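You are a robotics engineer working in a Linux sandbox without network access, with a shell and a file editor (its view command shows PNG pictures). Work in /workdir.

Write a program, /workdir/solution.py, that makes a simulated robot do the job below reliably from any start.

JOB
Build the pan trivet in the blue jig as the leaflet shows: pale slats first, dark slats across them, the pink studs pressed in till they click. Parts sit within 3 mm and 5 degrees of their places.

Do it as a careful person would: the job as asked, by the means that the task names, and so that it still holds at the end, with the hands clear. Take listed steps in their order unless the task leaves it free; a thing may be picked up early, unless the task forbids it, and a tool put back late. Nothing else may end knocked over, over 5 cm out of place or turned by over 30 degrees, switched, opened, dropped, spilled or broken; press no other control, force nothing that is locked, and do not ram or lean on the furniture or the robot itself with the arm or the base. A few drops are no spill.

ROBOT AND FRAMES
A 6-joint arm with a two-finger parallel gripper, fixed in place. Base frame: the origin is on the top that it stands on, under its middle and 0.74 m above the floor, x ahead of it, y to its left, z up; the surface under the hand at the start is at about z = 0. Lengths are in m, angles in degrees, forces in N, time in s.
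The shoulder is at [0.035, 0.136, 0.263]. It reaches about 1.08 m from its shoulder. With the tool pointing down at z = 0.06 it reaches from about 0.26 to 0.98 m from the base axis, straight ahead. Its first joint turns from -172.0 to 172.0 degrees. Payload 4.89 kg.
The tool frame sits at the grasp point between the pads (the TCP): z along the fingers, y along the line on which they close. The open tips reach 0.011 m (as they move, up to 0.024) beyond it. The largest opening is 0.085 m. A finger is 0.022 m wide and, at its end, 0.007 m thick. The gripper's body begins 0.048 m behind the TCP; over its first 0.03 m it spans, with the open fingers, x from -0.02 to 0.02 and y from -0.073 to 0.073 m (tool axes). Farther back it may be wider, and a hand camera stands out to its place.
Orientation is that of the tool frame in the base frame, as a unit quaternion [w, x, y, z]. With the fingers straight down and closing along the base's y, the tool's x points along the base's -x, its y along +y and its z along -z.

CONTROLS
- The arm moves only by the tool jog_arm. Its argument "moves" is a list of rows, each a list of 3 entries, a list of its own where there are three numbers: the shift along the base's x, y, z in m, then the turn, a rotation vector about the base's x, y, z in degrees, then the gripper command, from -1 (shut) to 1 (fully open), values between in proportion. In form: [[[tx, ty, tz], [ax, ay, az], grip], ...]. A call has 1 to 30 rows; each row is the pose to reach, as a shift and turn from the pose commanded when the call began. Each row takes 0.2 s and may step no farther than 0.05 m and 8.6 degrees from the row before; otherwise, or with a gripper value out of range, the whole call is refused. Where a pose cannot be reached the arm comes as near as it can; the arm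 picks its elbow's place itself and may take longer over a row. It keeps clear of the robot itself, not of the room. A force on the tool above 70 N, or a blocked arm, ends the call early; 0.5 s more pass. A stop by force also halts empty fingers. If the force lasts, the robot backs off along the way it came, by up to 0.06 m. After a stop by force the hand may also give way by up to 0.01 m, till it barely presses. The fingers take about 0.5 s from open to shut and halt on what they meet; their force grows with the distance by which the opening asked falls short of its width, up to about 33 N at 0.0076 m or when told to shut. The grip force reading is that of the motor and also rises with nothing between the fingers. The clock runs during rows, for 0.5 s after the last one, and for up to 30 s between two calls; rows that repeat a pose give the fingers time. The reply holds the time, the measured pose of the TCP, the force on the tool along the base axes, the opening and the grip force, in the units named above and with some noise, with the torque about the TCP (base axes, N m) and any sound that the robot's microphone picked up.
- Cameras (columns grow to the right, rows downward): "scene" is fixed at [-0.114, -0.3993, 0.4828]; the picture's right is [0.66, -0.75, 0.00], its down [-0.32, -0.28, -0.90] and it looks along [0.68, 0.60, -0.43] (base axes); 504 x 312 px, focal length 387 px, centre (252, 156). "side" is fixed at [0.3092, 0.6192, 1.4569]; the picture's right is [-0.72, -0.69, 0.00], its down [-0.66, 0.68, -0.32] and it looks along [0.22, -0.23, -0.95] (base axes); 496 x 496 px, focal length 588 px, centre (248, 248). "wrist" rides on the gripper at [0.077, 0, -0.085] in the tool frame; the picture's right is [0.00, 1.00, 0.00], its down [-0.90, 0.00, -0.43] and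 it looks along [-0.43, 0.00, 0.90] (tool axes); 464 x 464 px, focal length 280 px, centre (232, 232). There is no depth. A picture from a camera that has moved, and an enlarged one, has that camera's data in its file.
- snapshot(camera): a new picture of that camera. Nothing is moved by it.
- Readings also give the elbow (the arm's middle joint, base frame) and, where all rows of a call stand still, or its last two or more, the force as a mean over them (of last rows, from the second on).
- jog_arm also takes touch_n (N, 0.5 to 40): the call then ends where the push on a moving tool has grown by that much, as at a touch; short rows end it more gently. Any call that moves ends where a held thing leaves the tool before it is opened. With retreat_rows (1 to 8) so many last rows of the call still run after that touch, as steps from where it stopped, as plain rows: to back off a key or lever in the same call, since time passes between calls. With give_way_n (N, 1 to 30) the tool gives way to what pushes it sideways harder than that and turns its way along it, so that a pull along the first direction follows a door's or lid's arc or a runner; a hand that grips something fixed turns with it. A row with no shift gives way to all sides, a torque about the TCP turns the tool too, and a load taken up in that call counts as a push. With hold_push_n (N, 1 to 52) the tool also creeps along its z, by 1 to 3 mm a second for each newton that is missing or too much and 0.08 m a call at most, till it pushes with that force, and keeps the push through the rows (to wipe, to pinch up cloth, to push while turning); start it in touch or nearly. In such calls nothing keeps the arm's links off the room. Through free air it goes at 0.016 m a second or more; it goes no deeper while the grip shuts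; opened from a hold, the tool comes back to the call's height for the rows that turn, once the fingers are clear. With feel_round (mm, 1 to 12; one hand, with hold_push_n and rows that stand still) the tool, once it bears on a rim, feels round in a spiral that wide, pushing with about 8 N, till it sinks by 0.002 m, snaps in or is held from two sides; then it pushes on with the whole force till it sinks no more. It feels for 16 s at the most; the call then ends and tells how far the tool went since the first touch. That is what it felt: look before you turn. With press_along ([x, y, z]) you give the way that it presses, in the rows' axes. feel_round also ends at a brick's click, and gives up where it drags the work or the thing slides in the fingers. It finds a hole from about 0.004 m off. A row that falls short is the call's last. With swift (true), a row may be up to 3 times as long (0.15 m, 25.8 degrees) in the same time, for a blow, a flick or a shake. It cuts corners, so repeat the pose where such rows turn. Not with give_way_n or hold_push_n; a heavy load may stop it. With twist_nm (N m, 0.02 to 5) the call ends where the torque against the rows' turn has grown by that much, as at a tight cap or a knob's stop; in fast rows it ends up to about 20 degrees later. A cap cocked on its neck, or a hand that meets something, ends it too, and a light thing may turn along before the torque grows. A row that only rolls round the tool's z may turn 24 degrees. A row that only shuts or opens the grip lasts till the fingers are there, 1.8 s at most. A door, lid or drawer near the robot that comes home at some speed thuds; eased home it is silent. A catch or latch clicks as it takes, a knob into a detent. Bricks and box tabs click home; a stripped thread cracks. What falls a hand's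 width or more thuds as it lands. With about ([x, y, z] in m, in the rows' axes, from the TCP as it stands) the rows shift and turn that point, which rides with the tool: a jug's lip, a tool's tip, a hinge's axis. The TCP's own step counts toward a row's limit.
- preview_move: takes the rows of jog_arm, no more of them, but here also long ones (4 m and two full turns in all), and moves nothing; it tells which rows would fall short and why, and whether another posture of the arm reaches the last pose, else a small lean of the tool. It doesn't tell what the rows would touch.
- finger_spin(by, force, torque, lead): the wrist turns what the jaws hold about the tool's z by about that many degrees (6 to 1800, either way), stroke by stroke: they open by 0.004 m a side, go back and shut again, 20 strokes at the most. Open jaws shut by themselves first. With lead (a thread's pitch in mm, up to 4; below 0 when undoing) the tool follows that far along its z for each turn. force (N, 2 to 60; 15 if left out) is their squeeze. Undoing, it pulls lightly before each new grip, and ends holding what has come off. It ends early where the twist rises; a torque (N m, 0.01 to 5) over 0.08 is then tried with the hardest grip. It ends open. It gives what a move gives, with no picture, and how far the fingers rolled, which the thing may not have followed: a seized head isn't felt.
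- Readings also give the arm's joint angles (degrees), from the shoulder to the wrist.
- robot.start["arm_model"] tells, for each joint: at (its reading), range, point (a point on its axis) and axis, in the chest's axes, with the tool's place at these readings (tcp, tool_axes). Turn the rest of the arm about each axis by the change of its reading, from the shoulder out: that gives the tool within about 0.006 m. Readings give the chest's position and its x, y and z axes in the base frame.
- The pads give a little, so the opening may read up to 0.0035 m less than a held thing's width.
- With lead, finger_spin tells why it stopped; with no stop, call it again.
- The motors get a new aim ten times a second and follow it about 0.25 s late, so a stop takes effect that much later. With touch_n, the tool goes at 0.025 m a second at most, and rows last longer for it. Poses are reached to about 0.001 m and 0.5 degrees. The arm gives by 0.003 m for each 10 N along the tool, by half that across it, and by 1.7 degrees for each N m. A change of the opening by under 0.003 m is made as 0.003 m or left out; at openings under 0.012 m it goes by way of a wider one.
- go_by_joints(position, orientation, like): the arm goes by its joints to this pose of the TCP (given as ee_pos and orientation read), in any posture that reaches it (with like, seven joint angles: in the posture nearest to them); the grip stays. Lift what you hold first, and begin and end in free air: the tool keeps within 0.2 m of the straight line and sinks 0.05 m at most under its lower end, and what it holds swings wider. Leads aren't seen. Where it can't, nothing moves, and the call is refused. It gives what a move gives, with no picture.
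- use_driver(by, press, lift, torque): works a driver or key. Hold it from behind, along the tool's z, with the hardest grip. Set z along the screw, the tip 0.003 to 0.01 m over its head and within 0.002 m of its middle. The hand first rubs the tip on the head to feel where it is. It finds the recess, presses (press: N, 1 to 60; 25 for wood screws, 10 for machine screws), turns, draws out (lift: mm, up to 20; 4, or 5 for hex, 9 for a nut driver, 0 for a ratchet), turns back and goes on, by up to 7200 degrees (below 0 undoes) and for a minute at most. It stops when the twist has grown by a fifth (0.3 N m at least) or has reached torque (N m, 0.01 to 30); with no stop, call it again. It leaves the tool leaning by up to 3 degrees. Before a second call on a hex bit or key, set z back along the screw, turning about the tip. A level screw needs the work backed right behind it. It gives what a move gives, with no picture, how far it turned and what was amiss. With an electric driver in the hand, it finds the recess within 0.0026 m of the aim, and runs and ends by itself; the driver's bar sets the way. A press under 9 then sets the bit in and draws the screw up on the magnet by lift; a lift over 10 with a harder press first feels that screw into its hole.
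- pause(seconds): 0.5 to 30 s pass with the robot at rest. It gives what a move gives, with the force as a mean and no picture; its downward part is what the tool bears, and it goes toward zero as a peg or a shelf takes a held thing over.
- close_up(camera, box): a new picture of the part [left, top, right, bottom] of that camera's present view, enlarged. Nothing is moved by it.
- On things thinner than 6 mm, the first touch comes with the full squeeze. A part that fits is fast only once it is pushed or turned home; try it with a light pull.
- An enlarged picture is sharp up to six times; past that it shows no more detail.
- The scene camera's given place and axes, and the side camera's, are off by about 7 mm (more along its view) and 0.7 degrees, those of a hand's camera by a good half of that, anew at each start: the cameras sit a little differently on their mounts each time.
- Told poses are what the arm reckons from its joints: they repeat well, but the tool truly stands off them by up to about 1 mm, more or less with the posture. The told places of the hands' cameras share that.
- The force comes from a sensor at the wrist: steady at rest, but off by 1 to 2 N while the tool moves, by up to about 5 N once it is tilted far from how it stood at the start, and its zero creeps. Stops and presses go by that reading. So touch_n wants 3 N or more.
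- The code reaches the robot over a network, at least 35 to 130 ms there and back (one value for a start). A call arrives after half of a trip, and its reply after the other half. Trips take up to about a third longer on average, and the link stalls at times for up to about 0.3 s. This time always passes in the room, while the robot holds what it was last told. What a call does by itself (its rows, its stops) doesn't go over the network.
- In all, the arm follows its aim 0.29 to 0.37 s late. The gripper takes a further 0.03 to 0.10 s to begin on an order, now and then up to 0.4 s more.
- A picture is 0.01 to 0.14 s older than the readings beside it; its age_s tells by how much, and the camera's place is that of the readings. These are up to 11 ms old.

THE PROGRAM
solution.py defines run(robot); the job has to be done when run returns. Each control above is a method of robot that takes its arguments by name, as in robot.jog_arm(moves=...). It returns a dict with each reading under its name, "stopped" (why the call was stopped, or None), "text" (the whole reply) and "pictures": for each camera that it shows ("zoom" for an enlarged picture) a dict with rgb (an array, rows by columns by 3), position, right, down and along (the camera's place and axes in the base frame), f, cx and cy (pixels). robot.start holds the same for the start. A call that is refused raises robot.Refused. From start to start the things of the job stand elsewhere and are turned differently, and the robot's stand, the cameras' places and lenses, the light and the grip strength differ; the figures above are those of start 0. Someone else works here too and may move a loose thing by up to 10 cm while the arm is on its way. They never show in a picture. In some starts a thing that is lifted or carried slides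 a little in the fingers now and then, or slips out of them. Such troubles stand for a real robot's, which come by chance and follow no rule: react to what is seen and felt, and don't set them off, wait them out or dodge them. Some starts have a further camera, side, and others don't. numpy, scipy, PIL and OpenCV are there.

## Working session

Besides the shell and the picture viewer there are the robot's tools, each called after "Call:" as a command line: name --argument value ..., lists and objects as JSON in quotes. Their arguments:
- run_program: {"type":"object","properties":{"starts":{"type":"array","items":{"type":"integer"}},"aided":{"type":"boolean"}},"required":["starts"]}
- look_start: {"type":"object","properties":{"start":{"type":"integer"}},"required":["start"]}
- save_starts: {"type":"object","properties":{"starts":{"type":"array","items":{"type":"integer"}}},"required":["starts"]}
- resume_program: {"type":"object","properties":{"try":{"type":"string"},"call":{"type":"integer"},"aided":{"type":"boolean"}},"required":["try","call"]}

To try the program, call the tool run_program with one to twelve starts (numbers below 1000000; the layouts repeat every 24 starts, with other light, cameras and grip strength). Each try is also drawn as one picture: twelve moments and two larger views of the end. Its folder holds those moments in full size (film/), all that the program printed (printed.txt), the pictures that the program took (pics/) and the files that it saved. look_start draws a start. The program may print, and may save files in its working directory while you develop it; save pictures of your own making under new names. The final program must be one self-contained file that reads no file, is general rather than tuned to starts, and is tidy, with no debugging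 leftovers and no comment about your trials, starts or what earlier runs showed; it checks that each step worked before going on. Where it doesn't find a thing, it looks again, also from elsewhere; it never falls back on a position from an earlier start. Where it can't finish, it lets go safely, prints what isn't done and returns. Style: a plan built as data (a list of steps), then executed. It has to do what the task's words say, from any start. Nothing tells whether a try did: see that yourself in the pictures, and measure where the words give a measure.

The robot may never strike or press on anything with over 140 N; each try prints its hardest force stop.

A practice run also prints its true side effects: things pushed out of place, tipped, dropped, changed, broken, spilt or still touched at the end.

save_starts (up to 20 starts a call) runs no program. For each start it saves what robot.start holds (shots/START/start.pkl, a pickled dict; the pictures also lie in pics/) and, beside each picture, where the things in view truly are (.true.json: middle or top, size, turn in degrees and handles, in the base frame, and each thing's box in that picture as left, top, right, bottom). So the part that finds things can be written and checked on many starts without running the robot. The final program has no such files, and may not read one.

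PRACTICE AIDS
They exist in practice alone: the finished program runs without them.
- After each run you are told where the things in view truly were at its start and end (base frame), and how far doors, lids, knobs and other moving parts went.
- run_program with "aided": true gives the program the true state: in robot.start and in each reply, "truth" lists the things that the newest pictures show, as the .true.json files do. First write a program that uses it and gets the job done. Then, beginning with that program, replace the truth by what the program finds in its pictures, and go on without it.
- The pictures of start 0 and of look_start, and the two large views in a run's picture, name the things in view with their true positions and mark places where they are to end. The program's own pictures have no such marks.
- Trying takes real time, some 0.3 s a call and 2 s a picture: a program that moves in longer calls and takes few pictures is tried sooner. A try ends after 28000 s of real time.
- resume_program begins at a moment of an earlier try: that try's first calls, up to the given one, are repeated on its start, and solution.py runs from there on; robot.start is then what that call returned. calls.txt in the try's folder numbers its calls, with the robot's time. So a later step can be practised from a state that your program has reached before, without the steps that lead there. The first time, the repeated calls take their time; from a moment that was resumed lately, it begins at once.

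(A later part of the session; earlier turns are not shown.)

```bash
cd /workdir; sed -n 283,385p dev/src/f_job.py; cat dev/src/g_plan.py; cat dev/src/e_grasp.py
```

```text
        return found

    def examine(self, part):
        """Makes sure of how a part lies."""
        if not (part.sure or (self.examine_stud if part.is_stud else self.examine_slat)(part)):
            self.failed.append(part.pose)
            raise Trouble("the part is not where it was")

    def adopt(self, part, seats, above):
        """Counts a loose part as built in if it lies in one of these seats; tells whether it does."""
        for seat in seats:
            if seat.kind == part.kind and seat not in self.built and lies_in(part, seat.pose(self.jig), above):
                self.loose.remove(part)
                self.built[seat] = part
                return True
        return False

    # ---- taking and putting

    def choose(self, part, grasps, goals, goal_costs, above):
        """The best way to take a part and bring it to one of the goals, or None.

        The goals differ by level shifts and turns. The hand needs room from `above` millimetres over them."""
        around, others = self.obstacles(), self.obstacles(without=part)
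        starts, start_costs = stances(part, grasps.rolls)
        tools, costs = (starts[:, None] @ grasps.poses).reshape(-1, 4, 4), (start_costs[:, None] + grasps.costs).ravel()
        which = np.tile(np.arange(len(grasps.costs)), len(starts))
        ends = moved(goals[0] @ grasps.poses, above * MM * UP)
        possible = (lean_of(ends) < 66) & (hand_boxes(25).at(ends).gap(TABLE) > 0.6 * MM)
        usable = np.nonzero((lean_of(tools) < 66) & possible[which])[0]
        usable = usable[hand_boxes(15).at(tools[usable]).gap(others) > 0.6 * MM]
        if not len(usable):
            return None
        tools, costs, which = tools[usable], costs[usable], which[usable]
        openings, taking = grasps.openings, []
        for opening in openings:
            hand = hand_boxes(opening)
            gaps = np.where(hand.at(tools).gap(part.boxes()) > 2 * MM, clearance(tools, hand, others), -1)
            for poses in (tools @ shift(z=-15), tools @ WAY_IN, moved(tools, WAY_UP)):
                good = np.nonzero(gaps > 0)[0]
                gaps[good] = np.minimum(gaps[good], clearance(poses[good], hand, around) + MM)
            taking.append(crowding(gaps) + (openings[0] - opening) / 5)
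        costs += np.min(taking, axis=0) + effort(self.arm.pose, tools) + self.shunned(tools) - 3 * self.faces(tools)
        best, least = None, np.inf
        for i in np.argsort(costs)[:60]:
            if costs[i] < least:
                grasp = grasps.poses[which[i]]
                putting = self.cost_at(goals @ grasp, others, above) + goal_costs + effort(tools[i], goals @ grasp)
                if costs[i] + putting.min() < least:
                    least = costs[i] + putting.min()
                    best = Pick(tools[i], openings[np.argmin([t[i] for t in taking])], grasp, goals[putting.argmin()])
        return best

    def faces(self, tools):
        """Whether the hand stands on the way in to these poses."""
        return (distance(self.arm.pose, tools @ WAY_IN) < 0.015) & (angle(self.arm.pose, tools) < 12)

    def cost_at(self, tools, obstacles, above):
        """The cost of letting go with the tool at these poses."""
        stages = (moved(tools, above * MM * UP), moved(tools, 0.04 * UP), moved(tools, above * MM * UP) @ WAY_IN)
        gaps = np.min([clearance(poses, hand_boxes(25), obstacles) for poses in stages], axis=0)
        return crowding(gaps) + self.shunned(tools)

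    def take(self, part, grasps, goals, goal_costs, above):
        """Grips a part so that it can go to one of the goals, and returns that goal; None if there is no way.

        The grasp is chosen again after a last look from the way in."""
        arm = self.arm
        for looks in range(4):
            pick = self.choose(part, grasps(part), goals, goal_costs, above)
            if pick is None:
                return None
            arm.opening = pick.opening
            if looks and self.faces(pick.tool):
                break
            self.travel(pick.tool @ WAY_IN)
            view = self.picture(part.pose[:3, 3], 60) if part.is_stud else self.picture()
            doubt, reaches = RESTING if part.sure else ANYHOW, (14, 7, 4, 4 if part.is_stud else 2)
            pose, share = track([view], part, doubt, reaches, self.parts(part))
            if share < (0.4 if self.on_jig(part) else 0.62):
                self.failed.append(part.pose)
                part.sure = False
                raise Trouble("the part is not where it was")
            part.pose = pose
        else:
            raise Trouble("the part does not stay where it is seen")
        if not arm.straight(pick.tool @ shift(z=-35)):
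            arm.straight(pick.tool, 0.004, touch_n=5)
        grasp, arrived = pick.grasp @ inv(pick.tool) @ arm.pose, distance(arm.pose, pick.tool) < 2.5 * MM
        if arrived:
            arm.grip(0)
        if not (arrived and 6 < arm.width < 25):
            self.failed.append(pick.tool)
            part.sure = False
            arm.grip(pick.opening)
            arm.straight(pick.tool @ WAY_IN, 0.02)
            raise Trouble("the fingers did not close on the part" if arrived else "the fingers met something")
        self.loose.remove(part)
        self.held, self.grasp = part, grasp
        lifted = moved(pick.tool, WAY_UP)
        arm.follow(np.concatenate([lifted[None], line(lifted, pick.tool @ WAY_IN, 0.015)]))
        self.check_hold()
        return pick.goal


# ---------------------------------------------------------------- the plan

PALE_SEATS = [Seat("pale", LONG, 0, y) for y in (0, 40, -40)] + [Seat("pale", SHORT, 0, y) for y in (80, -80)]
DARK_SEATS = [Seat("dark", LONG, x, 0) for x in (0, 40, -40)] + [Seat("dark", SHORT, x, 0) for x in (80, -80)]
STUD_SEATS = [Seat("pink", 0, x, y) for y in (60, -60) for x in (0, 40, -40)]


@dataclass(frozen=True)
class Step:
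    """One step of the job. It counts as done while its seat, or else its name, is in the job's `done`."""
    name: str
    action: Callable
    seat: Seat = None
    needed_by_later_steps: bool = True
    tries: int = 8

    @property
    def result(self):
        return self.seat or self.name

    def carry_out(self, job):
        self.action(job, *[self.seat] if self.seat else [])
        job.done.add(self.result)


PLAN = [Step("find the jig", Job.find_jig),
        Step("map the table", Job.map_room),
        Step(LISTED, Job.survey, tries=12),
        Step(CLEARED, Job.clear_jig, needed_by_later_steps=False, tries=12),
        *[Step(f"lay the {seat}", Job.lay_slat, seat) for seat in PALE_SEATS],
        Step("check the pale slats", Job.inspect),
        *[Step(f"lay the {seat}", Job.lay_slat, seat) for seat in DARK_SEATS],
        Step("check the dark slats", Job.inspect),
        *[Step(f"press in the {seat}", Job.press_in_stud, seat, needed_by_later_steps=False) for seat in STUD_SEATS],
        Step("check the trivet", Job.inspect)]


def next_step(job, failures):
    """The first step that is not done and has tries left, unless one that it needs has been given up."""
    for step in PLAN:
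        if step.result not in job.done:
            if failures[step] < step.tries:
                return step
            if step.needed_by_later_steps:
                break
    return None


def run(robot):
    """Works through the plan. After a trouble, or a fit with too little to go on, the table is looked over anew."""
    job, failures = Job(robot, PALE_SEATS + DARK_SEATS + STUD_SEATS), Counter()
    while step := next_step(job, failures):
        try:
            step.carry_out(job)
        except (Trouble, ValueError, robot.Refused) as trouble:
            print(f"{step.name}: {trouble}")
            failures[step] += 1
            job.done -= {LISTED, CLEARED}
    job.withdraw()
    left = [step.name for step in PLAN if step.result not in job.done]
    print("not done: " + "; ".join(left) if left else "the trivet is built")


# ---------------------------------------------------------------- choosing grasps

PAD_HALF = 11
FINGERS_BACK = DOWN @ shift(z=-fingertip(0))
WAY_IN, WAY_UP = shift(z=-50), 15 * MM * UP


@dataclass
class Grasps:
    """Tool poses in a part's frame with a cost for each, by how much the tool may roll sideways (degrees),
    and the openings that it may come with (mm)."""
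    poses: np.ndarray
    costs: np.ndarray
    rolls: tuple = (0,)
    openings: tuple = (30, 23)


@dataclass
class Pick:
    """How to take a part and where to: the tool's pose on it, and that pose in the part's frame once held."""
    tool: np.ndarray
    opening: float
    grasp: np.ndarray
    goal: np.ndarray


def slat_grasps(slat, sides, pitches, depths):
    """Grasps on a slat's teeth from these sides (degrees round it), with the tool pitched along it and
    the pads reaching so deep. The camera is to be over the slat's near end."""
    spots = [s for s in (-60, -20, 20, 60) if abs(s) < slat.size / 2]
    side, along, pitch, depth = grid(sides, spots, pitches, depths)
    top = np.where(side % 180, SLAT_WIDTH, SLAT_HEIGHT) / 2
    height = top - depth + PAD_HALF * np.abs(np.sin(np.radians(pitch)))
    grasps = turn("x", side) @ shift(along, 0, height) @ turn("y", pitch) @ FINGERS_BACK
    cameras = grasps @ CAMERA
    end = (inv(cameras) @ shift(-slat.size / 2))[:, :3, 3]
    unseen = (end[:, 1] / end[:, 2] < -0.7) | (end[:, 1] / end[:, 2] > 0)
    beyond = cameras[:, 0, 3] < -slat.size / 2 * MM
    return Grasps(grasps, np.abs(along) / 25 + np.abs(pitch) / 8 + (max(depths) - depth) / 2 + 8 * unseen + 2 * beyond)


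def fitting_grasps(part):
    """The grasps with which a part can be put into its seat.

    A stud is held across its head with its pin left free. A lying one is taken with the tool
    leaning one way, and set in with it leaning the other way."""
    if part.colour == "pale":
        return slat_grasps(part, [0], np.arange(-30, 31, 10), [14])
    if part.colour == "dark":
        return slat_grasps(part, [0], [-10, 0, 10], [7])
    if part.pose[2, 2] > 0.9:
        spin, lean = grid(np.arange(0, 360, 15), (0, 15, 30))
        tips = turn("z", spin) @ shift(-5.0 * (lean > 0), 0, 2 + PAD_HALF * np.sin(np.radians(lean)))
        return Grasps(tips @ turn("y", lean) @ FINGERS_BACK, lean / 8)
    lean, flip = grid((30, 37, 45, 52, 60), (0, 180))
    tips = shift(PAD_HALF * np.cos(np.radians(lean)) + 1.2 - HEAD_RADIUS, 0, PAD_HALF * np.sin(np.radians(lean)) - 3.5)
    return Grasps(tips @ turn("y", lean) @ turn("z", flip) @ FINGERS_BACK, np.abs(lean - 45) / 10)


def carrying_grasps(part):
    """Grasps that hold a part anyhow, to turn it over or to move it to a place with more room."""
    if not part.is_stud:
        grasps = slat_grasps(part, [0, 90, 180, 270], np.arange(-50, 51, 10), [14, 11])
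        return replace(grasps, rolls=(0, -8, 8, -15, 15, -22, 22))
    spin, lean, slide, depth = grid(np.arange(0, 360, 7.5), np.arange(-60, 61, 7.5), np.arange(-10.5, 11, 1.5), (2, 5))
    middle = place(part.pose, np.array([0, 0, 3 * MM]))
    level = frame(turn("z", heading(part.pose @ turn("z", 90.0)))[:3, :3], middle)
    tools = level @ turn("z", spin) @ turn("y", lean) @ shift(slide, 0, -depth) @ FINGERS_BACK
    awry = np.abs(np.sin(np.radians(2 * spin))) * 4 + np.abs(np.cos(np.radians(spin)))
    return Grasps(inv(part.pose) @ tools, awry + np.abs(lean) / 15 + np.abs(slide) / 6 + (slide / 6) ** 4 + (depth < 5))


def lane_grasps(stud, jig):
    """Grasps from straight above on a stud that lies between two pale slats, where the pads just fit."""
    (x, y, _), (_, _, z) = place(inv(jig) @ stud.pose, np.outer([1, HEAD_HEIGHT / 2], UP) * MM) / MM
    spin, depth = grid((90, 270), np.arange(-2, 8))
    tools = jig @ shift(x, (y // PITCH + 0.5) * PITCH, z - depth) @ turn("z", spin) @ FINGERS_BACK
    return Grasps(inv(stud.pose) @ tools, np.abs(depth - 5) / 2, openings=(36, 30, 23))


def stances(part, rolls):
    """Poses from which a part may be taken alike, with a cost for each.

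    A slat that is gripped with the tool rolled sideways more or less rights itself between the pads."""
    if part.is_stud:
        return part.pose[None], np.zeros(1)
    spin, roll = grid((0, 180), rolls)
    pivot = moved(part.pose, 6 * MM * UP)
    return pivot @ turn("x", roll) @ inv(pivot) @ part.pose @ turn("z", spin), np.abs(roll) / 4


def lean_of(poses):
    return np.degrees(np.arccos(np.clip(-poses[..., 2, 2], -1, 1)))


def crowding(gaps):
    """The cost of passing so near to things."""
    return np.where(gaps < 0.6 * MM, np.inf, 1.5 * np.maximum(4 - gaps / MM, 0))


def strain(poses):
    """The cost of having a joint near its limit at these poses."""
    margins = np.abs(solve_arm(poses)[0][..., None] - JOINT_LIMITS).min((1, 2))
    return np.maximum(10 - margins, 0) / 4


def effort(start, poses):
    """The cost of the joints' way from one pose to each of the others, and of their standing there."""
    return np.abs(solve_arm(poses)[0] - solve_arm(start[None])[0]).max(-1) / 150 + strain(poses)
```

```bash
cd /workdir; cat dev/src/d_vision.py
```

```text
# ---------------------------------------------------------------- seeing

CAMERA = shift(77, 0, -85) @ turn("y", -25.5) @ turn("z", 90)
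BLUENESS = np.array([[-1.0], [0.0], [1.0]])

# How far a part may be from where it is thought to be: along and about three axes (mm, degrees).
RESTING, ANYHOW = (9, 9, 0.3, 0.4, 0.4, 6), (9, 9, 9, 9, 9, 9)
IN_HAND, PINCHED = (7, 0.5, 2.5, 0.7, 2.5, 0.5), (4, 0.3, 0.15, 0.3, 0.4, 0.3)


@dataclass
class Eye:
    """What is known of the wrist camera: its place on the tool, and the table's tint in it."""
    mount: np.ndarray = field(default_factory=CAMERA.copy)
    tint: np.ndarray = field(default_factory=lambda: np.zeros(2))


class View:
    """A picture of the wrist camera with the tool pose that it was taken from."""

    def __init__(self, eye, picture, position, opening):
        self.eye = eye
        u, _, v = np.linalg.svd(np.array([picture["right"], picture["down"], picture["along"]]).T)
        self.tool = frame(u @ v @ CAMERA[:3, :3].T, position)
        self.focal = picture["f"]
        self.centre = np.array([picture["cx"], picture["cy"]]) - 0.5
        self.image = cv2.GaussianBlur(picture["rgb"].astype(np.float32), (0, 0), 0.6)
        self.size = np.array(self.image.shape[1::-1])
        smooth = cv2.GaussianBlur(self.image, (0, 0), 0.7)
        shade = np.array([13, 38], np.float32) / (np.maximum(smooth[..., 1:2], 45) + 30)
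        self.chroma = -np.diff(np.log(smooth + 6), axis=2) - shade
        self.hand = hand_boxes(opening)[:-1].at(self.tool).grown(1.2)
        self.clear = 1 - self.covered(self.hand)

    def screen(self, tall):
        """For a look at the table: marks as clear the pixels that neither the robot nor these boxes cover."""
        links = solve_arm(self.tool[None])[2]
        self.clear = 1 - self.covered(self.hand + Boxes(links.frames[0, :1], links.halves[:1]) + tall)
        return self

    @property
    def camera(self):
        return self.tool @ self.eye.mount

    def project(self, points, camera=None):
        camera = self.camera if camera is None else camera
        local = (points - camera[:3, 3]) @ camera[:3, :3]
        return local[..., :2] / np.maximum(local[..., 2:], MM) * self.focal + self.centre

    def on_plane(self, pixels, height):
        rays = np.insert((pixels - self.centre) / self.focal, 2, 1, axis=-1) @ self.camera[:3, :3].T
        return self.camera[:3, 3] + rays * (height - self.camera[2, 3]) / rays[..., 2:]

    def covered(self, boxes):
        """The mask of the pixels that these boxes cover."""
        mask = np.zeros(self.size[::-1], np.float32)
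        t = np.linspace(0, 1, 12)[:, None, None, None]
        for corners in boxes.corners():
            points = (corners[:, None] * t + corners * (1 - t)).reshape(-1, 3)
            points = points[(points - self.camera[:3, 3]) @ self.camera[:3, 2] > 0.02]
            if len(points):
                cv2.fillConvexPoly(mask, cv2.convexHull(np.round(self.project(points)).astype(np.int32)), 1)
        return mask

    def mask(self, colour):
        """Where the picture shows this colour. The tints are taken against the table's in like shade."""
        red, yellow = np.moveaxis(self.chroma - self.eye.tint, 2, 0)
        r, g, b = np.moveaxis(self.image, 2, 0)
        pink = (red > 0.4) & (red - yellow > 0.95) & (r > 14)
        glare = (red > 0.03) & (yellow < -0.06) & (g > 70)
        dark = ((red > 0.08) | glare) & (yellow > -0.25) & (r > 22)
        pale = ((red > 0.08) & (red + yellow / 2 > 0.125) & (r > 22)) | ((r > 250) & (yellow > 0.07))
        return {"pink": pink, "maybe pale": pale, "maybe dark": dark, "murky": (r < 45) & (b < r),
                "pale": pale & (yellow > red / 2), "dark": dark & (yellow <= red / 2),
                "blue": (red < -0.18) & (red + yellow < -0.5) & (b > 30),
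                "paper": (np.abs(red + 0.02) < 0.09) & (yellow < -0.06) & (g > 60),
                }[colour].astype(np.float32)

    def evidence(self, colour, others):
        """Where a part of this colour may show, and where that can be told beside the other parts.

        Light thrown back blurs the line between pale and dark, so it is drawn only over a known slat."""
        def over(*colours):
            return self.covered(boxes_of(part for part in others if part.colour in colours).grown(1.5))

        if colour in ("pale", "dark"):
            unlike = "dark" if colour == "pale" else "pale"
            shown = self.mask("maybe " + colour) * (1 - over(unlike) * self.mask(unlike))
            murky = cv2.morphologyEx(self.mask("murky") * (1 - shown), cv2.MORPH_OPEN, np.ones((3, 3)))
            return shown, self.clear * (1 - over(colour)) * (1 - murky)
        return self.mask(colour), self.clear * (1 - over(colour))


def sample(image, pixels):
    """The image's values at these places; 0 outside it."""
    pixels = np.clip(pixels, -9, 9999).astype(np.float32)
    flat = pixels.reshape(-1, pixels.shape[-2], 2)
    return cv2.remap(image, flat, None, cv2.INTER_LINEAR).reshape(pixels.shape[:-1] + image.shape[2:])


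def table_tint(views):
    """The commonest tint of the pixels that are bright but not burnt out."""
    return np.median(np.concatenate([v.chroma[(v.clear > 0) & (v.image[..., 1] > 100) & (v.image.max(2) < 248)]
                                     for v in views]), axis=0)


@dataclass
class Chart:
    """A map of a level plane, reaching so many millimetres to either side of the origin's frame."""
    origin: np.ndarray
    reach: tuple
    cell: float
    height: float

    def draw(self, views, colour, others):
        """For each cell, whether all the views that see it show the colour there; in between if none sees it."""
        x, y = np.meshgrid(*[np.arange(-r, r + 1, self.cell) for r in self.reach])
        points = place(self.origin, np.stack([x, y, 0 * x + self.height], -1) * MM)
        votes = []
        for view in views:
            (mask, clear), pixels = view.evidence(colour, others), view.project(points)
            votes.append(np.where(sample(clear, pixels) > 0.99, sample(mask, pixels), 2))
        least = np.min(votes, axis=0)
        return np.where(least < 2, least, 0.3).astype(np.float32)

    def pose(self, column, row, degrees):
        x, y = np.array([column, row]) * self.cell - self.reach
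        return self.origin @ shift(x, y) @ turn("z", degrees)

    def rectangles(self, views, colour, sizes, least, others=()):
        """Rectangles of this colour and these sizes that stand out, as (size, pose, score), best first."""
        values, found = self.draw(views, colour, others), []
        for size in sizes:
            half_x, half_y = size[0] / 2, size[1] / 2
            span = int((np.hypot(half_x, half_y) + 16) / self.cell)
            x, y = np.mgrid[-span:span + 1, -span:span + 1][::-1] * self.cell
            angles, scores = np.arange(0, 180, 2.5), []
            for a in np.radians(angles):
                u, v = np.abs(x * np.cos(a) + y * np.sin(a)) - half_x, np.abs(y * np.cos(a) - x * np.sin(a)) - half_y
                inside, ends, sides = (u < 0) & (v < 0), (u > 3) & (u < 12) & (v < 0), (u < 0) & (v > 3) & (v < 10)
                kernel = inside / inside.sum() - 0.5 * ends / ends.sum() - 0.5 * sides / sides.sum()
                scores.append(cv2.filter2D(values, -1, kernel.astype(np.float32), borderType=cv2.BORDER_CONSTANT))
            best, which = np.max(scores, axis=0), np.argmax(scores, axis=0)
            for row, column in np.argwhere((best > least) & (best == cv2.dilate(best, np.ones((5, 5))))):
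                found.append((size, self.pose(column, row, angles[which[row, column]]), best[row, column]))
        chosen = []
        for size, pose, score in sorted(found, key=lambda item: -item[2]):
            if all(block(size).at(pose[None]).gap(block(s).at(p)) > -6 * MM for s, p, _ in chosen):
                chosen.append((size, pose, score))
        return chosen


def find_edges(view, points, directions, outward, reach, evidence, channels=np.eye(3)):
    """Looks across each predicted edge point for the border of the colour that the evidence shows.

    Returns the pixels found, the edges' normals in the picture, which points could be looked at,
    and which of them showed an edge."""
    pixels = view.project(points)
    along = unit(view.project(points + directions * MM) - pixels)
    normals = along[:, ::-1] * [1, -1]
    normals *= np.sign(dot(normals, view.project(points + outward * MM) - pixels))[:, None]
    steps = np.arange(-reach - 2.5, reach + 2.6, 0.5)
    strip = pixels[:, None] + normals[:, None] * steps[:, None]
    profile = sum(sample(view.image, strip + k * along[:, None]) for k in (-1, 0, 1)) @ channels / 3
    slope = length(profile[:, 6:-4] - profile[:, 4:-6])
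    belongs, clear = sample(evidence[0], strip), sample(evidence[1], strip) > 0.99
    border = (belongs[:, :-10] - belongs[:, 10:]) * clear[:, :-10] * clear[:, 10:]
    peak = (slope[:, 1:-1] >= slope[:, :-2]) & (slope[:, 1:-1] >= slope[:, 2:])
    merit = peak * (border[:, 1:-1] > 0.4) * slope[:, 1:-1] / (1 + (steps[6:-6] / reach) ** 2)
    best, rows = merit.argmax(1) + 1, np.arange(len(points))
    a, b, c = (slope[rows, best + k] for k in (-1, 0, 1))
    offsets = steps[best + 5] + 0.25 * (a - c) / np.minimum(a - 2 * b + c, -1e-6)
    middle = len(steps) // 2
    return pixels + normals * offsets[:, None], normals, clear[:, middle - 5:middle + 6].all(1), merit.max(1) > 3


def plate_rim(jig, camera, size):
    """Points on the plate's far upper edges as the camera sees them: (points, directions, outward)."""
    eye = place(inv(jig), camera[:3, 3])
    rows = []
    for axis, side in itertools.product((0, 1), (-1, 1)):
        outward, along = side * np.eye(3)[axis], np.eye(3)[1 - axis]
        if eye @ outward < size[axis] / 2 * MM:
            rows += [((outward + t * along) * (np.array(size) / 2 - PLATE_ROUNDING) + (size[2] - PLATE_ROUNDING) * UP,
                      along, outward) for t in np.linspace(-0.95, 0.95, 50)]
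    axes, along, outward = np.array(rows).swapaxes(0, 1)
    normals = unit(np.cross(axes * MM - eye, along))
    normals *= np.sign(dot(normals, outward))[:, None]
    return place(jig, axes * MM + normals * PLATE_ROUNDING * MM), along @ jig[:3, :3].T, normals @ jig[:3, :3].T


def match_rim(views, pose, size, reach):
    """Finds the edges of a blue plate. Returns the function that gives their misfits for a pose and a mount."""
    matches = []
    for view in views:
        rim = plate_rim(pose, view.camera, size)
        pixels, normals, _, found = find_edges(view, *rim, reach, view.evidence("blue", ()), BLUENESS)
        matches.append((view, place(inv(pose), rim[0][found]), pixels[found], normals[found]))

    def misfit(pose, mount):
        return np.concatenate([dot(view.project(place(pose, points), view.tool @ mount) - pixels, normals)
                               for view, points, pixels, normals in matches])
    return misfit


def calibrate(eye, views, jig):
    """Fits the jig's pose and the camera's mount to the plate's edges; returns the pose and the misfit (px)."""
    spread = np.array([6, 6, 6, 0.7, 0.7, 0.7, 50, 50, 0.3, 0.01, 0.01, 20])
    guess, x = jig, np.zeros(12)
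    for reach in (24, 14, 7, 3, 2):
        misfit = match_rim(views, jig, PLATE, reach)
        x = solve(lambda x: misfit(guess @ nudge(x[6:]), CAMERA @ nudge(x[:6])), x, spread, reach / 6, 3.0)
        eye.mount, jig = CAMERA @ nudge(x[:6]), guess @ nudge(x[6:])
    errors = np.abs(misfit(jig, eye.mount))
    return jig, np.median(errors) if len(errors) > 50 * len(views) else np.inf


def fit_rack(eye, views, pose):
    """Refines a rack's pose on its far upper edges."""
    for reach in (4, 2):
        misfit = match_rim(views, pose, RACK, reach)
        pose = pose @ nudge(solve(lambda x: misfit(pose @ nudge(x), eye.mount), np.zeros(6),
                                  np.array([5, 5, 0.01, 0.01, 0.01, 5]), reach / 3))
    return pose


def solve(misfit, start, spread, tolerance, noise=1.0):
    """Robust least squares in pixels; each unknown is expected within `spread` of zero."""
    def residuals(x):
        errors = misfit(x)
        return np.r_[np.sign(errors) * tolerance * np.sqrt(np.log1p((errors / tolerance) ** 2)), noise * x / spread]
    return least_squares(residuals, start, x_scale=np.minimum(spread, 1.0), xtol=1e-4, ftol=1e-4, max_nfev=40).x


def find_leaflet(views, jig):
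    """The frame at the middle of the sheet's lower edge, from where the paper ends; None if it isn't seen."""
    half = SHEET_WIDTH / 2
    lean = turn("x", -SHEET_LEAN)

    def strips(margin):
        x, z = np.linspace(8 - half, half - 8, 20), np.linspace(15, 90, 5)
        low = np.c_[x, 0 * x, 0 * x + 8] if margin < 0 else np.c_[x, 0 * x - 8, 0 * x]
        sides = np.array([(s * (half + margin), 0, h) for s in (-1, 1) for h in z])
        return np.concatenate([place(lean, low * MM) if margin < 0 else low * MM, place(lean, sides * MM)])

    points = np.concatenate([strips(-8), strips(12)])
    weights = np.repeat([1.0, -1.0], len(points) // 2) * 2 / len(points)
    masks = [view.mask("paper") * view.clear for view in views]
    foot, score = jig @ shift(0, 220), 0
    for x, y, spin in (grid(np.arange(-300, 301, 12), np.arange(-100, 101, 8), np.arange(-12, 13, 3)),
                       grid(np.arange(-12, 13, 3), np.arange(-8, 9, 2), np.arange(-2, 3))):
        feet = foot @ shift(x, y) @ turn("z", spin)
        world = np.einsum("nij,kj->nki", feet[:, :3, :3], points) + feet[:, None, :3, 3]
        pixels = [view.project(world) for view in views]
        seen = sum(sample(view.clear, p) for view, p in zip(views, pixels))
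        scores = sum(sample(mask, p) for mask, p in zip(masks, pixels)) / np.maximum(seen, 1) @ weights
        score = scores.max()
        good = scores > score - 0.02
        foot = foot @ shift(x[good].mean(), y[good].mean()) @ turn("z", spin[good].mean())
    return foot if score > 0.5 else None


def find_slats(views, chart, kinds, others, least):
    """Slats of these kinds that the chart shows beside the other parts, as (score, slat), best first."""
    found = []
    for colour in sorted({colour for colour, _ in kinds}):
        sizes = [(size, SLAT_WIDTH, 9) for size in (LONG, SHORT) if (colour, size) in kinds]
        for (size, _, _), pose, score in chart.rectangles(views, colour, sizes, least, others):
            pose = pose @ shift(z=chart.height)
            spine = (pose @ shift(np.linspace(-0.45, 0.45, 40) * size))[None, :, :3, 3]
            votes = {c: sum(sample(view.mask(c) * view.clear, view.project(spine)).sum() for view in views)
                     for c in ("pale", "dark")}
            if colour == max(votes, key=votes.get):
                found.append((score, Part(colour, size, pose)))
    return sorted(found, key=lambda item: -item[0])


def pink_patches(view, others, least):
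    """The outlines of the pink patches of at least this area that are none of the other parts."""
    mask, clear = view.evidence("pink", others)
    patches = cv2.morphologyEx((mask * (clear + 1 - view.clear)).astype(np.uint8), cv2.MORPH_OPEN, np.ones((3, 3)))
    contours = cv2.findContours(patches, cv2.RETR_EXTERNAL, cv2.CHAIN_APPROX_NONE)[0]
    return [contour[:, 0].astype(float) for contour in contours if cv2.contourArea(contour) >= least]


def find_studs(views, jig, reach, others):
    """Rough places of loose studs: the points where the lines of sight to pink patches meet."""
    sights = [(view, outline.mean(0)) for view in views for outline in pink_patches(view, others, 12)
              if sample(view.clear, outline[None]).min() > 0.99]
    studs = []
    while sights:
        points = np.array([view.on_plane(pixel, height * MM) for view, pixel in sights for height in (8, 18, 28, 40)])
        eyes = np.array([view.camera[:3, 3] for view, _ in sights])
        misses = length(np.cross(points[:, None] - eyes, unit(points[::4] - eyes)))
        best = (np.maximum(1 - misses / 0.012, 0).sum(1) - 5 * points[:, 2]).argmax()
        if (np.abs(place(inv(jig), points[best])[:2]) < np.array(reach) * MM).all():
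            studs.append(Part("pink", 0, frame(np.eye(3), points[best] - MM * UP)))
        sights = [sight for sight, miss in zip(sights, misses[best]) if miss > 0.012]
    return studs


def hidden(points, eye, boxes):
    """Which of the points lie behind one of the boxes as seen from the eye."""
    start = np.einsum("nji,nj->ni", boxes.frames[:, :3, :3], eye - boxes.frames[:, :3, 3])
    rays = np.einsum("nji,kj->kni", boxes.frames[:, :3, :3], points - eye) + 1e-9
    t = np.stack([(-boxes.halves - start) / rays, (boxes.halves - start) / rays])
    enter, leave = t.min(0).max(-1), t.max(0).min(-1)
    return ((enter < leave) & (enter < 0.99) & (leave > 0)).any(1)


def slat_rim(slat, eye):
    """The slat's outline as seen from a point in its own frame: (points, directions, outward)."""
    points, directions, one, other = slat_edges(slat)
    beyond = 2 * (points + 0.4 * MM * (one + other)) - eye
    rim = (dot(eye - points, one) * dot(eye - points, other) < 0) & ~hidden(beyond, eye, slat_solid(slat))
    return points[rim], directions[rim], (one + other)[rim]


def stud_rim(eye):
    """The stud's outline as seen from a point in its own frame: (points, directions, outward)."""
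    axes = np.linalg.svd(eye[None])[2]

    def flat(points):
        local = (points - eye) @ axes.T
        return (local[:, 1:] / local[:, :1] * length(eye) / MM).astype(np.float32)

    hulls = [body[cv2.convexHull(flat(body), returnPoints=False)[:, 0]] for body in stud_outlines()]
    rows = []
    for hull, other in (hulls, hulls[::-1]):
        runs = np.roll(hull, -1, 0) - hull
        ends = np.cumsum(length(np.diff(flat(np.vstack([hull, hull[:1]])), axis=0)))
        at = np.interp(np.arange(0, ends[-1], 0.7), np.r_[0, ends], np.arange(len(hull) + 1))
        i = at.astype(int) % len(hull)
        points = hull[i] + runs[i] * (at % 1)[:, None]
        shown = [cv2.pointPolygonTest(flat(other), p.tolist(), True) < -0.6 for p in flat(points)]
        rows.append(np.stack([points, unit(runs[i]), unit(points - hull.mean(0))])[:, shown])
    return np.concatenate(rows, axis=1)


def track(views, part, doubt, reaches, others=(), axes=np.eye(3)):
    """Fits a part's pose to its outline, within the doubt along and about the axes, looking for edges
    as far off as each of the reaches (px) in turn. Returns the pose and the share of the outline that fits.

    Blur makes an outline swell or shrink by up to a pixel; that is a seventh unknown.
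    A slat's sides fit even if it has slid along itself, so the share is cut where its ends do not fit."""
    pivot = frame(axes, part.pose[:3, 3])
    x, local, covers = np.zeros(7), inv(pivot) @ part.pose, boxes_of(others).grown(-0.5)
    evidence = [view.evidence(part.colour, others) for view in views]
    for reach in reaches:
        pose, matches, looked = pivot @ nudge(x[:6]) @ local, [], []
        for view, shown in zip(views, evidence):
            eye = place(inv(pose), view.camera[:3, 3])
            rim = np.array(stud_rim(eye) if part.is_stud else slat_rim(part, eye))
            rim = rim[:, ~hidden(place(pose, rim[0]), view.camera[:3, 3], covers)]
            if rim.size:
                points, (directions, outward) = place(pose, rim[0]), rim[1:] @ pose[:3, :3].T
                pixels, normals, visible, found = find_edges(view, points, directions, outward, reach, shown)
                matches.append((view, rim[0, found], pixels[found], normals[found]))
                looked.append(rim[0, visible | found])
        if sum(len(match[1]) for match in matches) < 12:
            return part.pose, 0.0

        def misfit(x):
            pose = pivot @ nudge(x[:6]) @ local
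            return np.concatenate([dot(view.project(place(pose, points)) - pixels, normals) + np.tanh(x[6])
                                   for view, points, pixels, normals in matches])

        x = solve(misfit, x, np.r_[doubt, 2.0], reach / 3)
    fitting = np.concatenate([match[1] for match in matches])[np.abs(misfit(x)) < 0.65 * reaches[-1]]
    looked = np.concatenate(looked)
    ends_fitting, ends = (((along > part.size / 2 - 1) & (across < SLAT_WIDTH / 2 - 1)).sum()
                          for along, across, _ in (np.abs(fitting).T / MM, np.abs(looked).T / MM))
    share = len(fitting) / max(len(looked), 30)
    if not part.is_stud and ends > 4:
        share *= min(0.5 + 2 * ends_fitting / ends, 1)
    return pivot @ nudge(x[:6]) @ local, share


def settle_slat(views, slat, others):
    """Fits a slat as lying on the table. It is sure if it fits well, and better than on any other side."""
    lying = frame(slat.pose[:3, :3], np.r_[slat.pose[:2, 3], SLAT_HEIGHT / 2 * MM])
    pose, share = track(views, slat.at(lying), RESTING, (4, 2, 2), others)
    rivals = pose @ shift(z=-SLAT_HEIGHT / 2) @ np.array(slat.rests()[1:])
    if share > 0.7 and all(share > track(views, slat.at(rival), RESTING, (3, 2), others)[1] + 0.05 for rival in rivals):
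        slat.pose, slat.sure = pose, True


def locate_slat(views, slat, others):
    """The pose of a slat near this one that may lie at any height and on any side, and how well it fits."""
    below = frame(np.eye(3), slat.pose[:3, 3] * [1, 1, 0])
    found = [item for height in SLAT_LEVELS
             for item in find_slats(views, Chart(below, (200, 200), 2, height), [slat.kind], others, 0.35)[:1]]
    guesses = [slat] + [guess for _, guess in sorted(found, key=lambda item: -item[0])[:2]]
    fits = [track(views, guess.at(guess.pose @ turn("x", roll)), ANYHOW, (12, 6, 3, 2), others)
            for guess in guesses for roll in np.arange(0, 360, 90.0)]
    return max(fits, key=lambda fit: fit[1])


def stud_frame(origin, axis):
    """A stud's frame with this axis, its x as nearly upward as can be."""
    y = unit(np.cross(axis, UP + [1e-4, 0, 0]))
    return frame(np.stack([np.cross(y, axis), y, axis], -1), origin)


def guess_stud(view, near, others):
    """For each way to rest, the likeliest pose of the stud that shows nearest to this point.

    Each possible direction of its axis is compared with the patch by its widths."""
    outlines = pink_patches(view, others, (4 * MM * view.focal / length(near - view.camera[:3, 3])) ** 2)
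    if not outlines:
        return []
    outline = min(outlines, key=lambda o: length(o.mean(0) - view.project(near)))
    camera = view.camera[:3, 3]
    ray = unit(view.on_plane(outline.mean(0), camera[2] - 1) - camera) * length(near - camera)
    spins = turn("z", np.arange(0, 360, 7.5))
    ways, middle = spins[:, :2, 0].T, view.project(camera + ray)
    seen, rims = ((outline - middle) @ ways).max(0), stud_outlines().reshape(-1, 3)

    def compare(axes):
        widths = ((view.project(place(frame(axes, camera + ray), rims)) - middle) @ ways).max(0)
        terms = np.c_[widths, ways.T]
        scale, du, dv = fitted = np.linalg.lstsq(terms, seen, rcond=None)[0]
        across = view.camera[:3, :2] @ [du, dv] * (ray @ view.camera[:3, 2]) / view.focal
        return np.abs(terms @ fitted - seen).mean(), frame(axes, camera + (ray + across) / scale)

    return [min(map(compare, (spins @ turn("y", slope - 90.0))[:, :3, :3]), key=lambda item: item[0])[1]
            for slope in STUD_RESTS]


def fit_stud(views, stud, doubt, reaches, others):
    """Fits a stud's pose, and rates it with each view counting alike, however little of the stud it would show."""
    pose = track(views, stud, doubt, reaches, others)[0]
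    return pose, np.mean([track([view], stud.at(pose), np.full(6, 0.01), (3,), others)[1] for view in views])


def locate_stud(views, stud, others):
    """The pose of a stud near this one, and how well it fits.

    The first view tells little about the distance, so with a second one several distances are tried."""
    first, *later = [guess_stud(view, stud.pose[:3, 3], others) for view in views]
    guesses = [moved(pose, unit(pose[:3, 3] - views[0].camera[:3, 3]) * farther * MM)
               for pose in first for farther in ((-2, 3, 8) if later else (2,))] + sum(later, [])
    fits = [fit_stud(views, stud.at(pose), ANYHOW, (20, 8, 4, 3), others) for pose in guesses]
    return max(fits, key=lambda fit: fit[1], default=(stud.pose, 0.0))


def settle_stud(views, stud, others, ground, holes, least):
    """Tries a stud in each way to rest on the ground under it. It is sure if it fits at least so well.

    Where the pin does not show, it is likelier to point down at a hole and up elsewhere."""
    half = HEAD_HEIGHT / 2 * MM * UP
    head, spin = place(stud.pose, half), turn("z", heading(stud.pose @ turn("y", 90.0)))
    rests = [(slope, height, -0.02 * (slope > 0)) for slope, height in STUD_RESTS.items()]
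    if length(holes[:, :2, 3] - head[:2]).min() < 4 * MM:
        rests.append((90, 0, 0.06))
    fits = []
    for (slope, height, bonus), top in itertools.product(rests, {ground.top_under(head, near) for near in (0, 5)}):
        pose = shift(z=top / MM + height) @ spin @ turn("y", slope - 90.0)
        pose = moved(pose, views[0].on_plane(views[0].project(head), place(pose, half)[2]) - place(pose, half))
        pose, share = fit_stud(views, stud.at(pose), RESTING, (8, 4, 3), others)
        fits.append((share + bonus, pose))
    score, pose = max(fits, key=lambda fit: fit[0])
    stud.sure = score > least
    if stud.sure:
        stud.pose = pose
    stud.pose = stud_frame(stud.pose[:3, 3], stud.pose[:3, 2])
```

```bash
cd /workdir; cat dev/src/c_parts.py dev/src/b_arm.py; cat dev/st.py dev/exp7.py dev/exp8.py
```

```text
# ---------------------------------------------------------------- the parts (millimetres)

PLATE, RACK = (240, 210, 12), (148, 25, 12)
PLATE_ROUNDING, LUG_TOP, RACK_HOLES = 1.75, 18, (-50, 0, 50)
LONG, SHORT, SLAT_WIDTH, SLAT_HEIGHT = 210, 130, 16, 22
PITCH, NOTCH = 40, 16.5
TRIVET_TOP = PLATE[2] + SLAT_HEIGHT
SLAT_LEVELS = (11, 22, 33, 44)
SHEET_WIDTH, SHEET_HEIGHT, SHEET_LEAN = 420, 297, 27
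HEAD_RADIUS, HEAD_HEIGHT, PIN_RADIUS, PIN_LENGTH = 7.5, 10, 3.5, 8

# How a stud can rest on a level top: the slope of its axis (degrees), and the height of its frame.
STUD_RESTS = {0: HEAD_RADIUS, 30: 6.5, 90: PIN_LENGTH, -90: HEAD_HEIGHT}


@dataclass(eq=False)
class Part:
    """A slat's frame is at its middle, x along it, z up as it lies in the trivet. A stud's is under
    the middle of its head, z from the pin to the head. `sure` tells that it is known how the part lies."""
    colour: str
    size: int
    pose: np.ndarray
    sure: bool = False

    @property
    def is_stud(self):
        return self.colour == "pink"

    @property
    def kind(self):
        return self.colour, self.size

    def at(self, pose):
        return replace(self, pose=pose)

    def body(self):
        if self.is_stud:
            r, p = HEAD_RADIUS, PIN_RADIUS
            return Boxes.of((-r, r, -r, r, 0, HEAD_HEIGHT), (-p, p, -p, p, -PIN_LENGTH, 0))
        return block((self.size, SLAT_WIDTH, SLAT_HEIGHT), -SLAT_HEIGHT / 2)

    def boxes(self):
        return self.body().at(self.pose)

    def rests(self):
        """The poses in which it can be left on a table, the usual one first."""
        if self.is_stud:
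            return [shift(z=height) @ turn("y", slope - 90.0) for slope, height in STUD_RESTS.items()]
        return [shift(z=(SLAT_WIDTH if roll % 180 else SLAT_HEIGHT) / 2) @ turn("x", roll)
                for roll in (0, 90, 180, 270)]


def boxes_of(parts):
    return sum((part.boxes() for part in parts), Boxes.of())


def block(size, bottom=0):
    x, y, z = size
    return Boxes.of((-x / 2, x / 2, -y / 2, y / 2, bottom, bottom + z))


def jig_boxes():
    """The plate, and on each half of it the row of lugs, the slats' end stops and the bolts."""
    stops = [(size / 2, size / 2 + 11, y - 8, y + 8, 0, LUG_TOP)
             for size, y in ((LONG, 0), (LONG, 40), (LONG, -40), (SHORT, 80), (SHORT, -80))]
    half = Boxes.of((12, 28, -99, 99, 0, LUG_TOP), *stops, (-111, 111, 84, 96, 0, PLATE[2] + 2.5))
    return block(PLATE) + half + half.at(turn("z", 180.0))


def notches(size):
    count = (size - SLAT_WIDTH) // 2 // PITCH
    return PITCH * np.arange(-count, count + 1)


def slat_solid(part):
    """A slat as its unbroken half and its teeth."""
    x, y, z = part.size / 2, SLAT_WIDTH / 2, SLAT_HEIGHT / 2 * (1 if part.colour == "pale" else -1)
    cuts = np.r_[-x, (notches(part.size)[:, None] + np.array([-1, 1]) * (NOTCH / 2 + 0.7)).ravel(), x]
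    return Boxes.of((-x, x, -y, y, -z, 0), *[(a, b, -y, y, 0, z) for a, b in cuts.reshape(-1, 2)])


def slat_edges(part):
    """Points on a slat's edges: (points, the edges' directions, the normals of the two faces)."""
    x, y, z = part.size / 2, SLAT_WIDTH / 2, SLAT_HEIGHT / 2
    teeth = [(n + dx * (NOTCH / 2 + bevel), height) for n in notches(part.size)
             for dx, bevel, height in ((-1, 0.7, z), (-1, 0, 0), (1, 0, 0), (1, 0.7, z))]
    outline = np.array([(x, -z), (-x, -z), (-x, z), *teeth, (x, z)])
    if part.colour == "dark":
        outline = -outline
    corners = np.insert(outline, 1, 0, axis=1)
    runs = np.roll(corners, -1, 0) - corners
    across = np.array([0.0, 1.0, 0.0])
    normals = unit(np.cross(runs, across))
    rows = []
    for corner, run, normal, before in zip(corners, runs, normals, np.roll(normals, 1, 0)):
        rows += [(corner + across * t, across, normal, before) for t in np.linspace(2 - y, y - 2, 7)]
        for t, side in itertools.product(np.arange(2, length(run) - 1.5, 3), (-1, 1)):
            rows.append((corner + unit(run) * t + side * y * across, unit(run), normal, side * across))
    points, directions, one, other = np.array(rows).swapaxes(0, 1)
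    return points * MM, directions, one, other


def stud_outlines():
    """Points on the rims of the stud's head and of its pin; each of the two is convex."""
    a = np.linspace(0, 2 * np.pi, 48, endpoint=False)
    rims = (((HEAD_RADIUS, 0), (HEAD_RADIUS, HEAD_HEIGHT - 1.2), (HEAD_RADIUS - 1.2, HEAD_HEIGHT)),
            ((PIN_RADIUS, 0), (PIN_RADIUS, 1 - PIN_LENGTH), (PIN_RADIUS - 1, -PIN_LENGTH)))
    return np.array([np.concatenate([np.c_[r * np.cos(a), r * np.sin(a), 0 * a + z] for r, z in body])
                     for body in rims]) * MM


def leaflet_boxes(foot):
    """The leaning sheet and the stand behind it, from the frame at the middle of its lower edge."""
    half = SHEET_WIDTH / 2
    sheet = Boxes.of((-half, half, 0, 70, 0, SHEET_HEIGHT)).at(turn("x", -SHEET_LEAN))
    return (sheet + Boxes.of((-half, half, 70, 135, 0, 135), (-half, half, 135, 200, 0, 265))).at(foot)


# ---------------------------------------------------------------- the arm

SHOULDER = np.array([0.06, 0.0, 0.263])
UPPER_ARM, FOREARM, SIDE_STEP, WRIST_STEP, TOOL_LENGTH = 0.425, 0.392, 0.134, 0.1, 0.2421
JOINT_LIMITS = np.array([[-104, 160], [-25, 105], [12, 157], [-58, 265], [22, 158], [-171, 171]])
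POLE = Boxes.of((-120, -62, -203, -145, 60, 1000))
STAND = Boxes.of((-120, 155, -210, 140, 60, 100), (-20, 140, -50, 50, 0, 340), (10, 110, -80, 80, 0, 340)) + POLE
FULL_OPENING, LEAST_BEARING = 85.0, -75.0


def fingertip(opening):
    """How far the fingers reach beyond the TCP at this opening (mm)."""
    return np.interp(opening, [0, 20, 40, 60, 85], [23.7, 23.7, 22.5, 19.5, 11.0])


def hand_boxes(opening):
    """The hand in the tool frame, the camera last; the parts far from the fingertips are padded."""
    half, tip, wide = opening / 2, fingertip(opening), 62 + opening / 7
    finger = ((11, half, half + 7, -14, tip), (8, half, half + 14, -14, tip - 7),
              (20, min(half, 15), half + 14, -50, -15), (14, half, half + 32, -45, -16))
    return Boxes.of(*[(-x, x, s * y0, s * y1, z0, z1) for x, y0, y1, z0, z1 in finger for s in (-1, 1)],
                    (-20, 20, -half - 14, half + 14, -95, -46), (-15, 15, -wide, wide, -105, -42),
                    (-41, 41, -41, 41, -150, -80), (-57, -32, -19, 19, -125, -77), (32, 102, -18, 18, -120, -77))


def solve_arm(poses):
    """Joint angles (n, 6), whether each pose is in reach, and boxes round the arm's links."""
    tool = poses[:, :3, 2]
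    wrist = poses[:, :3, 3] - TOOL_LENGTH * tool - SHOULDER
    radius = length(wrist[:, :2])
    q1 = np.arctan2(wrist[:, 1], wrist[:, 0]) - np.arcsin(np.minimum(SIDE_STEP / radius, 1))
    out = np.stack([np.cos(q1), np.sin(q1), 0 * q1], 1)
    side = np.cross(UP, out)
    q5 = np.arccos(np.clip(dot(tool, side), -1, 1))
    step = unit(np.cross(tool, side))
    a, b = dot(wrist - WRIST_STEP * step, out), (wrist - WRIST_STEP * step)[:, 2]
    bend = (a * a + b * b - UPPER_ARM ** 2 - FOREARM ** 2) / (2 * UPPER_ARM * FOREARM)
    q3 = np.arccos(np.clip(bend, -1, 1))
    q2 = np.arctan2(a, b) - np.arctan2(FOREARM * np.sin(q3), UPPER_ARM + FOREARM * np.cos(q3))
    q4 = q2 + q3 + np.pi / 2 - np.arctan2(dot(step, out), step[:, 2])
    q6 = np.arctan2(-dot(poses[:, :3, 0], np.cross(tool, step)), -dot(poses[:, :3, 0], step))
    joints = np.degrees(np.stack([q1, q2, q3, q4, q5, q6], 1))
    in_reach = ((joints > JOINT_LIMITS[:, 0]) & (joints < JOINT_LIMITS[:, 1])).all(1) & (radius > SIDE_STEP + 0.03)
    upper = np.sin(q2)[:, None] * out + np.cos(q2)[:, None] * UP
    elbow = SHOULDER + UPPER_ARM * upper
    end = SHOULDER + a[:, None] * out + b[:, None] * UP
    links = [(elbow - 0.2 * upper + SIDE_STEP * side, upper, side, (0.29, 0.08, 0.075)),
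             ((elbow + end) / 2, unit(end - elbow), side, (0.25, 0.06, 0.06)),
             (end + 0.06 * side, side, step, (0.125, 0.065, 0.055)),
             (SHOULDER + wrist + 0.025 * tool, tool, step, (0.09, 0.06, 0.05))]
    frames = [frame(np.stack([x, y, np.cross(x, y)], -1), middle) for middle, x, y, _ in links]
    return joints, in_reach, Boxes(np.stack(frames, 1), np.array([link[3] for link in links]))


def clearance(poses, tool, obstacles):
    """The least gap of the tool's boxes and the arm's links at each pose; -1 where out of reach."""
    _, in_reach, links = solve_arm(poses)
    gaps = np.full(len(poses), -1.0)
    if in_reach.any():
        hand = tool.at(poses[in_reach])
        links = Boxes(links.frames[in_reach], links.halves)
        gaps[in_reach] = np.minimum((hand + links).gap(obstacles + POLE), (hand + links[2:]).gap(STAND.grown(8)))
    return gaps


def lean_and_spin(pose):
    """Splits an orientation into a lean away from straight down and a spin about the vertical."""
    axis = np.cross(-UP, pose[:3, 2])
    lean = unit(axis) * np.arctan2(length(axis), -pose[2, 2])
    return lean, heading(rotation(-lean) @ pose[:3, :3] @ DOWN[:3, :3])


def line(start, goal, step=0.04, swing=7.5):
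    """Poses along the straight way to the goal, spinning the way that the last joint allows."""
    (lean0, spin0), (lean1, spin1) = lean_and_spin(start), lean_and_spin(goal)
    change = np.diff(solve_arm(np.array([start, goal]))[0], axis=0)[0]
    spin = change[0] - change[5] + wrap(spin1 - spin0 - change[0] + change[5])
    turning = abs(spin) + np.degrees(length(lean1 - lean0))
    count = int(np.ceil(max(distance(start, goal) / step, turning / swing, 1)))
    t = np.arange(1, count + 1)[:, None] / count
    axes = rotation(lean0 + t * (lean1 - lean0)) @ (turn("z", spin0 + t[:, 0] * spin) @ DOWN)[:, :3, :3]
    return frame(axes, start[:3, 3] + t * (goal[:3, 3] - start[:3, 3]))


def route(start, goal, tool, obstacles, random):
    """Waypoints of a short free way between two poses, or None."""
    ends = np.array([start, goal])
    room = clearance(ends, tool, obstacles)
    count = 150
    between = start[:3, 3] + random.uniform(0, 1, (count, 1)) * (goal[:3, 3] - start[:3, 3])
    between += random.uniform([-0.2, -0.2, 0.0], [0.2, 0.2, 0.25], (count, 3)) * random.uniform(0.2, 1, (count, 1))
    halfway = line(start, goal, swing=3)
    upright = turn("z", np.array([lean_and_spin(p)[1] for p in halfway])) @ DOWN
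    turned = np.concatenate([halfway, upright])
    vias = np.concatenate([moved(ends, h * UP) for h in (0.03, 0.07, 0.14, 0.25)]
                          + [frame(turned[random.integers(len(turned), size=count), :3, :3], between)])
    nodes = np.concatenate([ends, vias[clearance(vias, tool, obstacles) > 0.02][:45]])
    joints = solve_arm(nodes)[0]
    cost = distance(nodes[:, None], nodes) + 0.001 * np.abs(joints[:, None] - joints).max(-1) + 0.02

    def is_free(i, j):
        poses = line(nodes[i], nodes[j], 0.012, 4)
        needed = np.full(len(poses), 0.015)
        for end, gap in zip(ends, room):
            needed = np.minimum(needed, min(gap - MM, 0.008) + 0.1 * distance(poses, end) if gap > -1 else
                                np.where(distance(poses, end) < 0.03, -2, 1))
        steps = np.diff(solve_arm(np.concatenate([nodes[[i]], poses]))[0], axis=0)
        return np.abs(steps).max() < 14 and (clearance(poses, tool, obstacles) > needed).all()

    free = set()
    for _ in range(250):
        total, before = dijkstra(cost, indices=0, return_predecessors=True)
        if not np.isfinite(total[1]):
            break
        way = [1]
        while way[0] != 0:
            way.insert(0, before[way[0]])
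        for leg in zip(way, way[1:]):
            if leg not in free and not is_free(*leg):
                cost[leg] = np.inf
                break
            free.add(leg)
        else:
            return nodes[way[1:]]
    return None


def bearing(pose):
    """The direction in which a pose lies, seen from the shoulder (degrees)."""
    x, y = (pose[:3, 3] - SHOULDER)[:2]
    return np.degrees(np.arctan2(y, x))


class Arm:
    """Moves the robot and keeps its latest readings."""

    def __init__(self, robot):
        self.robot = robot
        self.opening = FULL_OPENING
        self.clicks = 0
        self.note(robot.start)
        self.aim = self.pose[:3, :3]

    def note(self, reply):
        self.reply = reply
        w, x, y, z = reply["orientation"]
        self.pose = frame(Rotation.from_quat([x, y, z, w]).as_matrix(), np.array(reply["ee_pos"]))
        self.width = reply["gripper_width"] / MM
        heard = reply["text"].partition("heard:")[2].partition("\n")[0]
        self.clicks += "snap" in heard or "click" in heard

    def rows(self, poses):
        """The rows for these poses. The arm aims on a millimetre grid, so it shifts by whole ones."""
        shifts = np.round(poses[:, :3, 3] - self.pose[:3, 3], 3)
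        turns = np.degrees(rotation_vector(poses[:, :3, :3] @ self.aim.T))
        grip = float(np.clip(2 * self.opening / FULL_OPENING - 1, -1, 1))
        return [[s.tolist(), t.tolist(), grip] for s, t in zip(shifts, turns)]

    def follow(self, poses, **options):
        """Runs through the poses; returns why the arm stopped early, or None."""
        swept = np.cumsum(angle(np.concatenate([self.pose[None], poses[:-1]]), poses))
        count = min(29, np.searchsorted(swept, 170))
        rows = self.rows(poses[:count])
        self.note(self.robot.jog_arm(moves=rows + rows[-1:], **options))
        self.aim = poses[len(rows) - 1, :3, :3]
        if angle(self.aim, self.pose) > 0.8 or "now the measured one" in self.reply["text"]:
            self.aim = self.pose[:3, :3]
        if self.reply["stopped"] or count >= len(poses):
            return self.reply["stopped"]
        return self.follow(poses[count:], **options)

    def straight(self, goal, step=0.04, **options):
        return self.follow(line(self.aimed(), goal, step), **options)

    def aimed(self):
        """The tool's pose with the orientation that it was last told."""
        return frame(self.aim, self.pose[:3, 3])

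    def grip(self, opening):
        self.opening = opening
        self.follow(self.aimed()[None])

    def rise(self, millimetres, step=0.02):
        return self.straight(moved(self.aimed(), millimetres * MM * UP), step)

    def swing_to(self, direction):
        """Turns the whole arm about its first joint to this bearing, keeping off the pole."""
        degrees = max(direction, LEAST_BEARING) - bearing(self.pose)
        steps = np.linspace(0, degrees, int(abs(degrees) / 2.5) + 2)[1:]
        return self.follow(moved(turn("z", steps) @ moved(self.aimed(), -SHOULDER), SHOULDER))
import sys,pickle; sys.path.insert(0,'/workdir/dev')
import main as M
from main import *
np.set_printoptions(precision=1,suppress=True,linewidth=200)
def state(run,call):
    S=pickle.load(open(f'/workdir/runs/{run}/states.pkl','rb')); d=pickle.loads(S[call])
    j=Job.__new__(Job); arm=Arm.__new__(Arm); arm.__dict__.update(d['arm']); j.__dict__.update(d,arm=arm); return j
# resume test: the pale slats and two long darks are already built
import hooks
from hooks import *
def run(robot):
    lp=M.Job.survey
    def fj(job):
        job.jig=shift(285,-500)@turn('z',-90.)
        job.room = TABLE + (WALLS + Boxes.of((-400, 400, 170, 420, 0, 280))).at(job.jig)
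        job.eye.tint=table_tint([job.picture()])
    def s2(job):
        if not job.built:
            for seat in M.PALE_SEATS+M.DARK_SEATS[:2]:
                job.built[seat]=M.Part(seat.colour,seat.size,seat.pose(job.jig),True); job.done.add(seat)
            job.done.add('check the pale slats')
        lp(job)
    M.PLAN[0]=M.Step('jig',fj)
    M.PLAN[2]=M.Step(M.LISTED,s2,tries=12)
    del M.PLAN[-7:]
    hooks.run(robot)
# stress test: lets go of parts in mid-carry, then lets the job go on
import hooks, sys
from hooks import *
def run(robot):
    rng=np.random.default_rng(int(abs(robot.start['ee_pos'][0])*1e5)); fo=M.Arm.follow; dropped=set()
    def f2(s,poses,**kw):
        job=hooks.JOB[0]; f=sys._getframe(1); names=[]
        while f: 
            names.append(f.f_code.co_name)
            if f.f_code.co_name=='fill': seat=f.f_locals['seat']
            f=f.f_back
        if 'travel' in names and 'insert' in names and job.held and seat not in dropped and names.count('f2')<2:
            dropped.add(seat)
            if rng.random()<(0.45 if job.held.is_stud else 0.4):
                k=rng.integers(1,len(poses)+1)
                if k>1: fo(s,poses[:k-1])
                s.opening=45; fo(s,poses[k-1:k]); s.opening=0; fo(s,s.aimed()[None])
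                hooks.say('   DROP',job.held.kind,(inv(job.jig)@s.pose)[:3,3]*1000)
                return 'dropped'
        return fo(s,poses,**kw)
    M.Arm.follow=f2
    hooks.run(robot)
```

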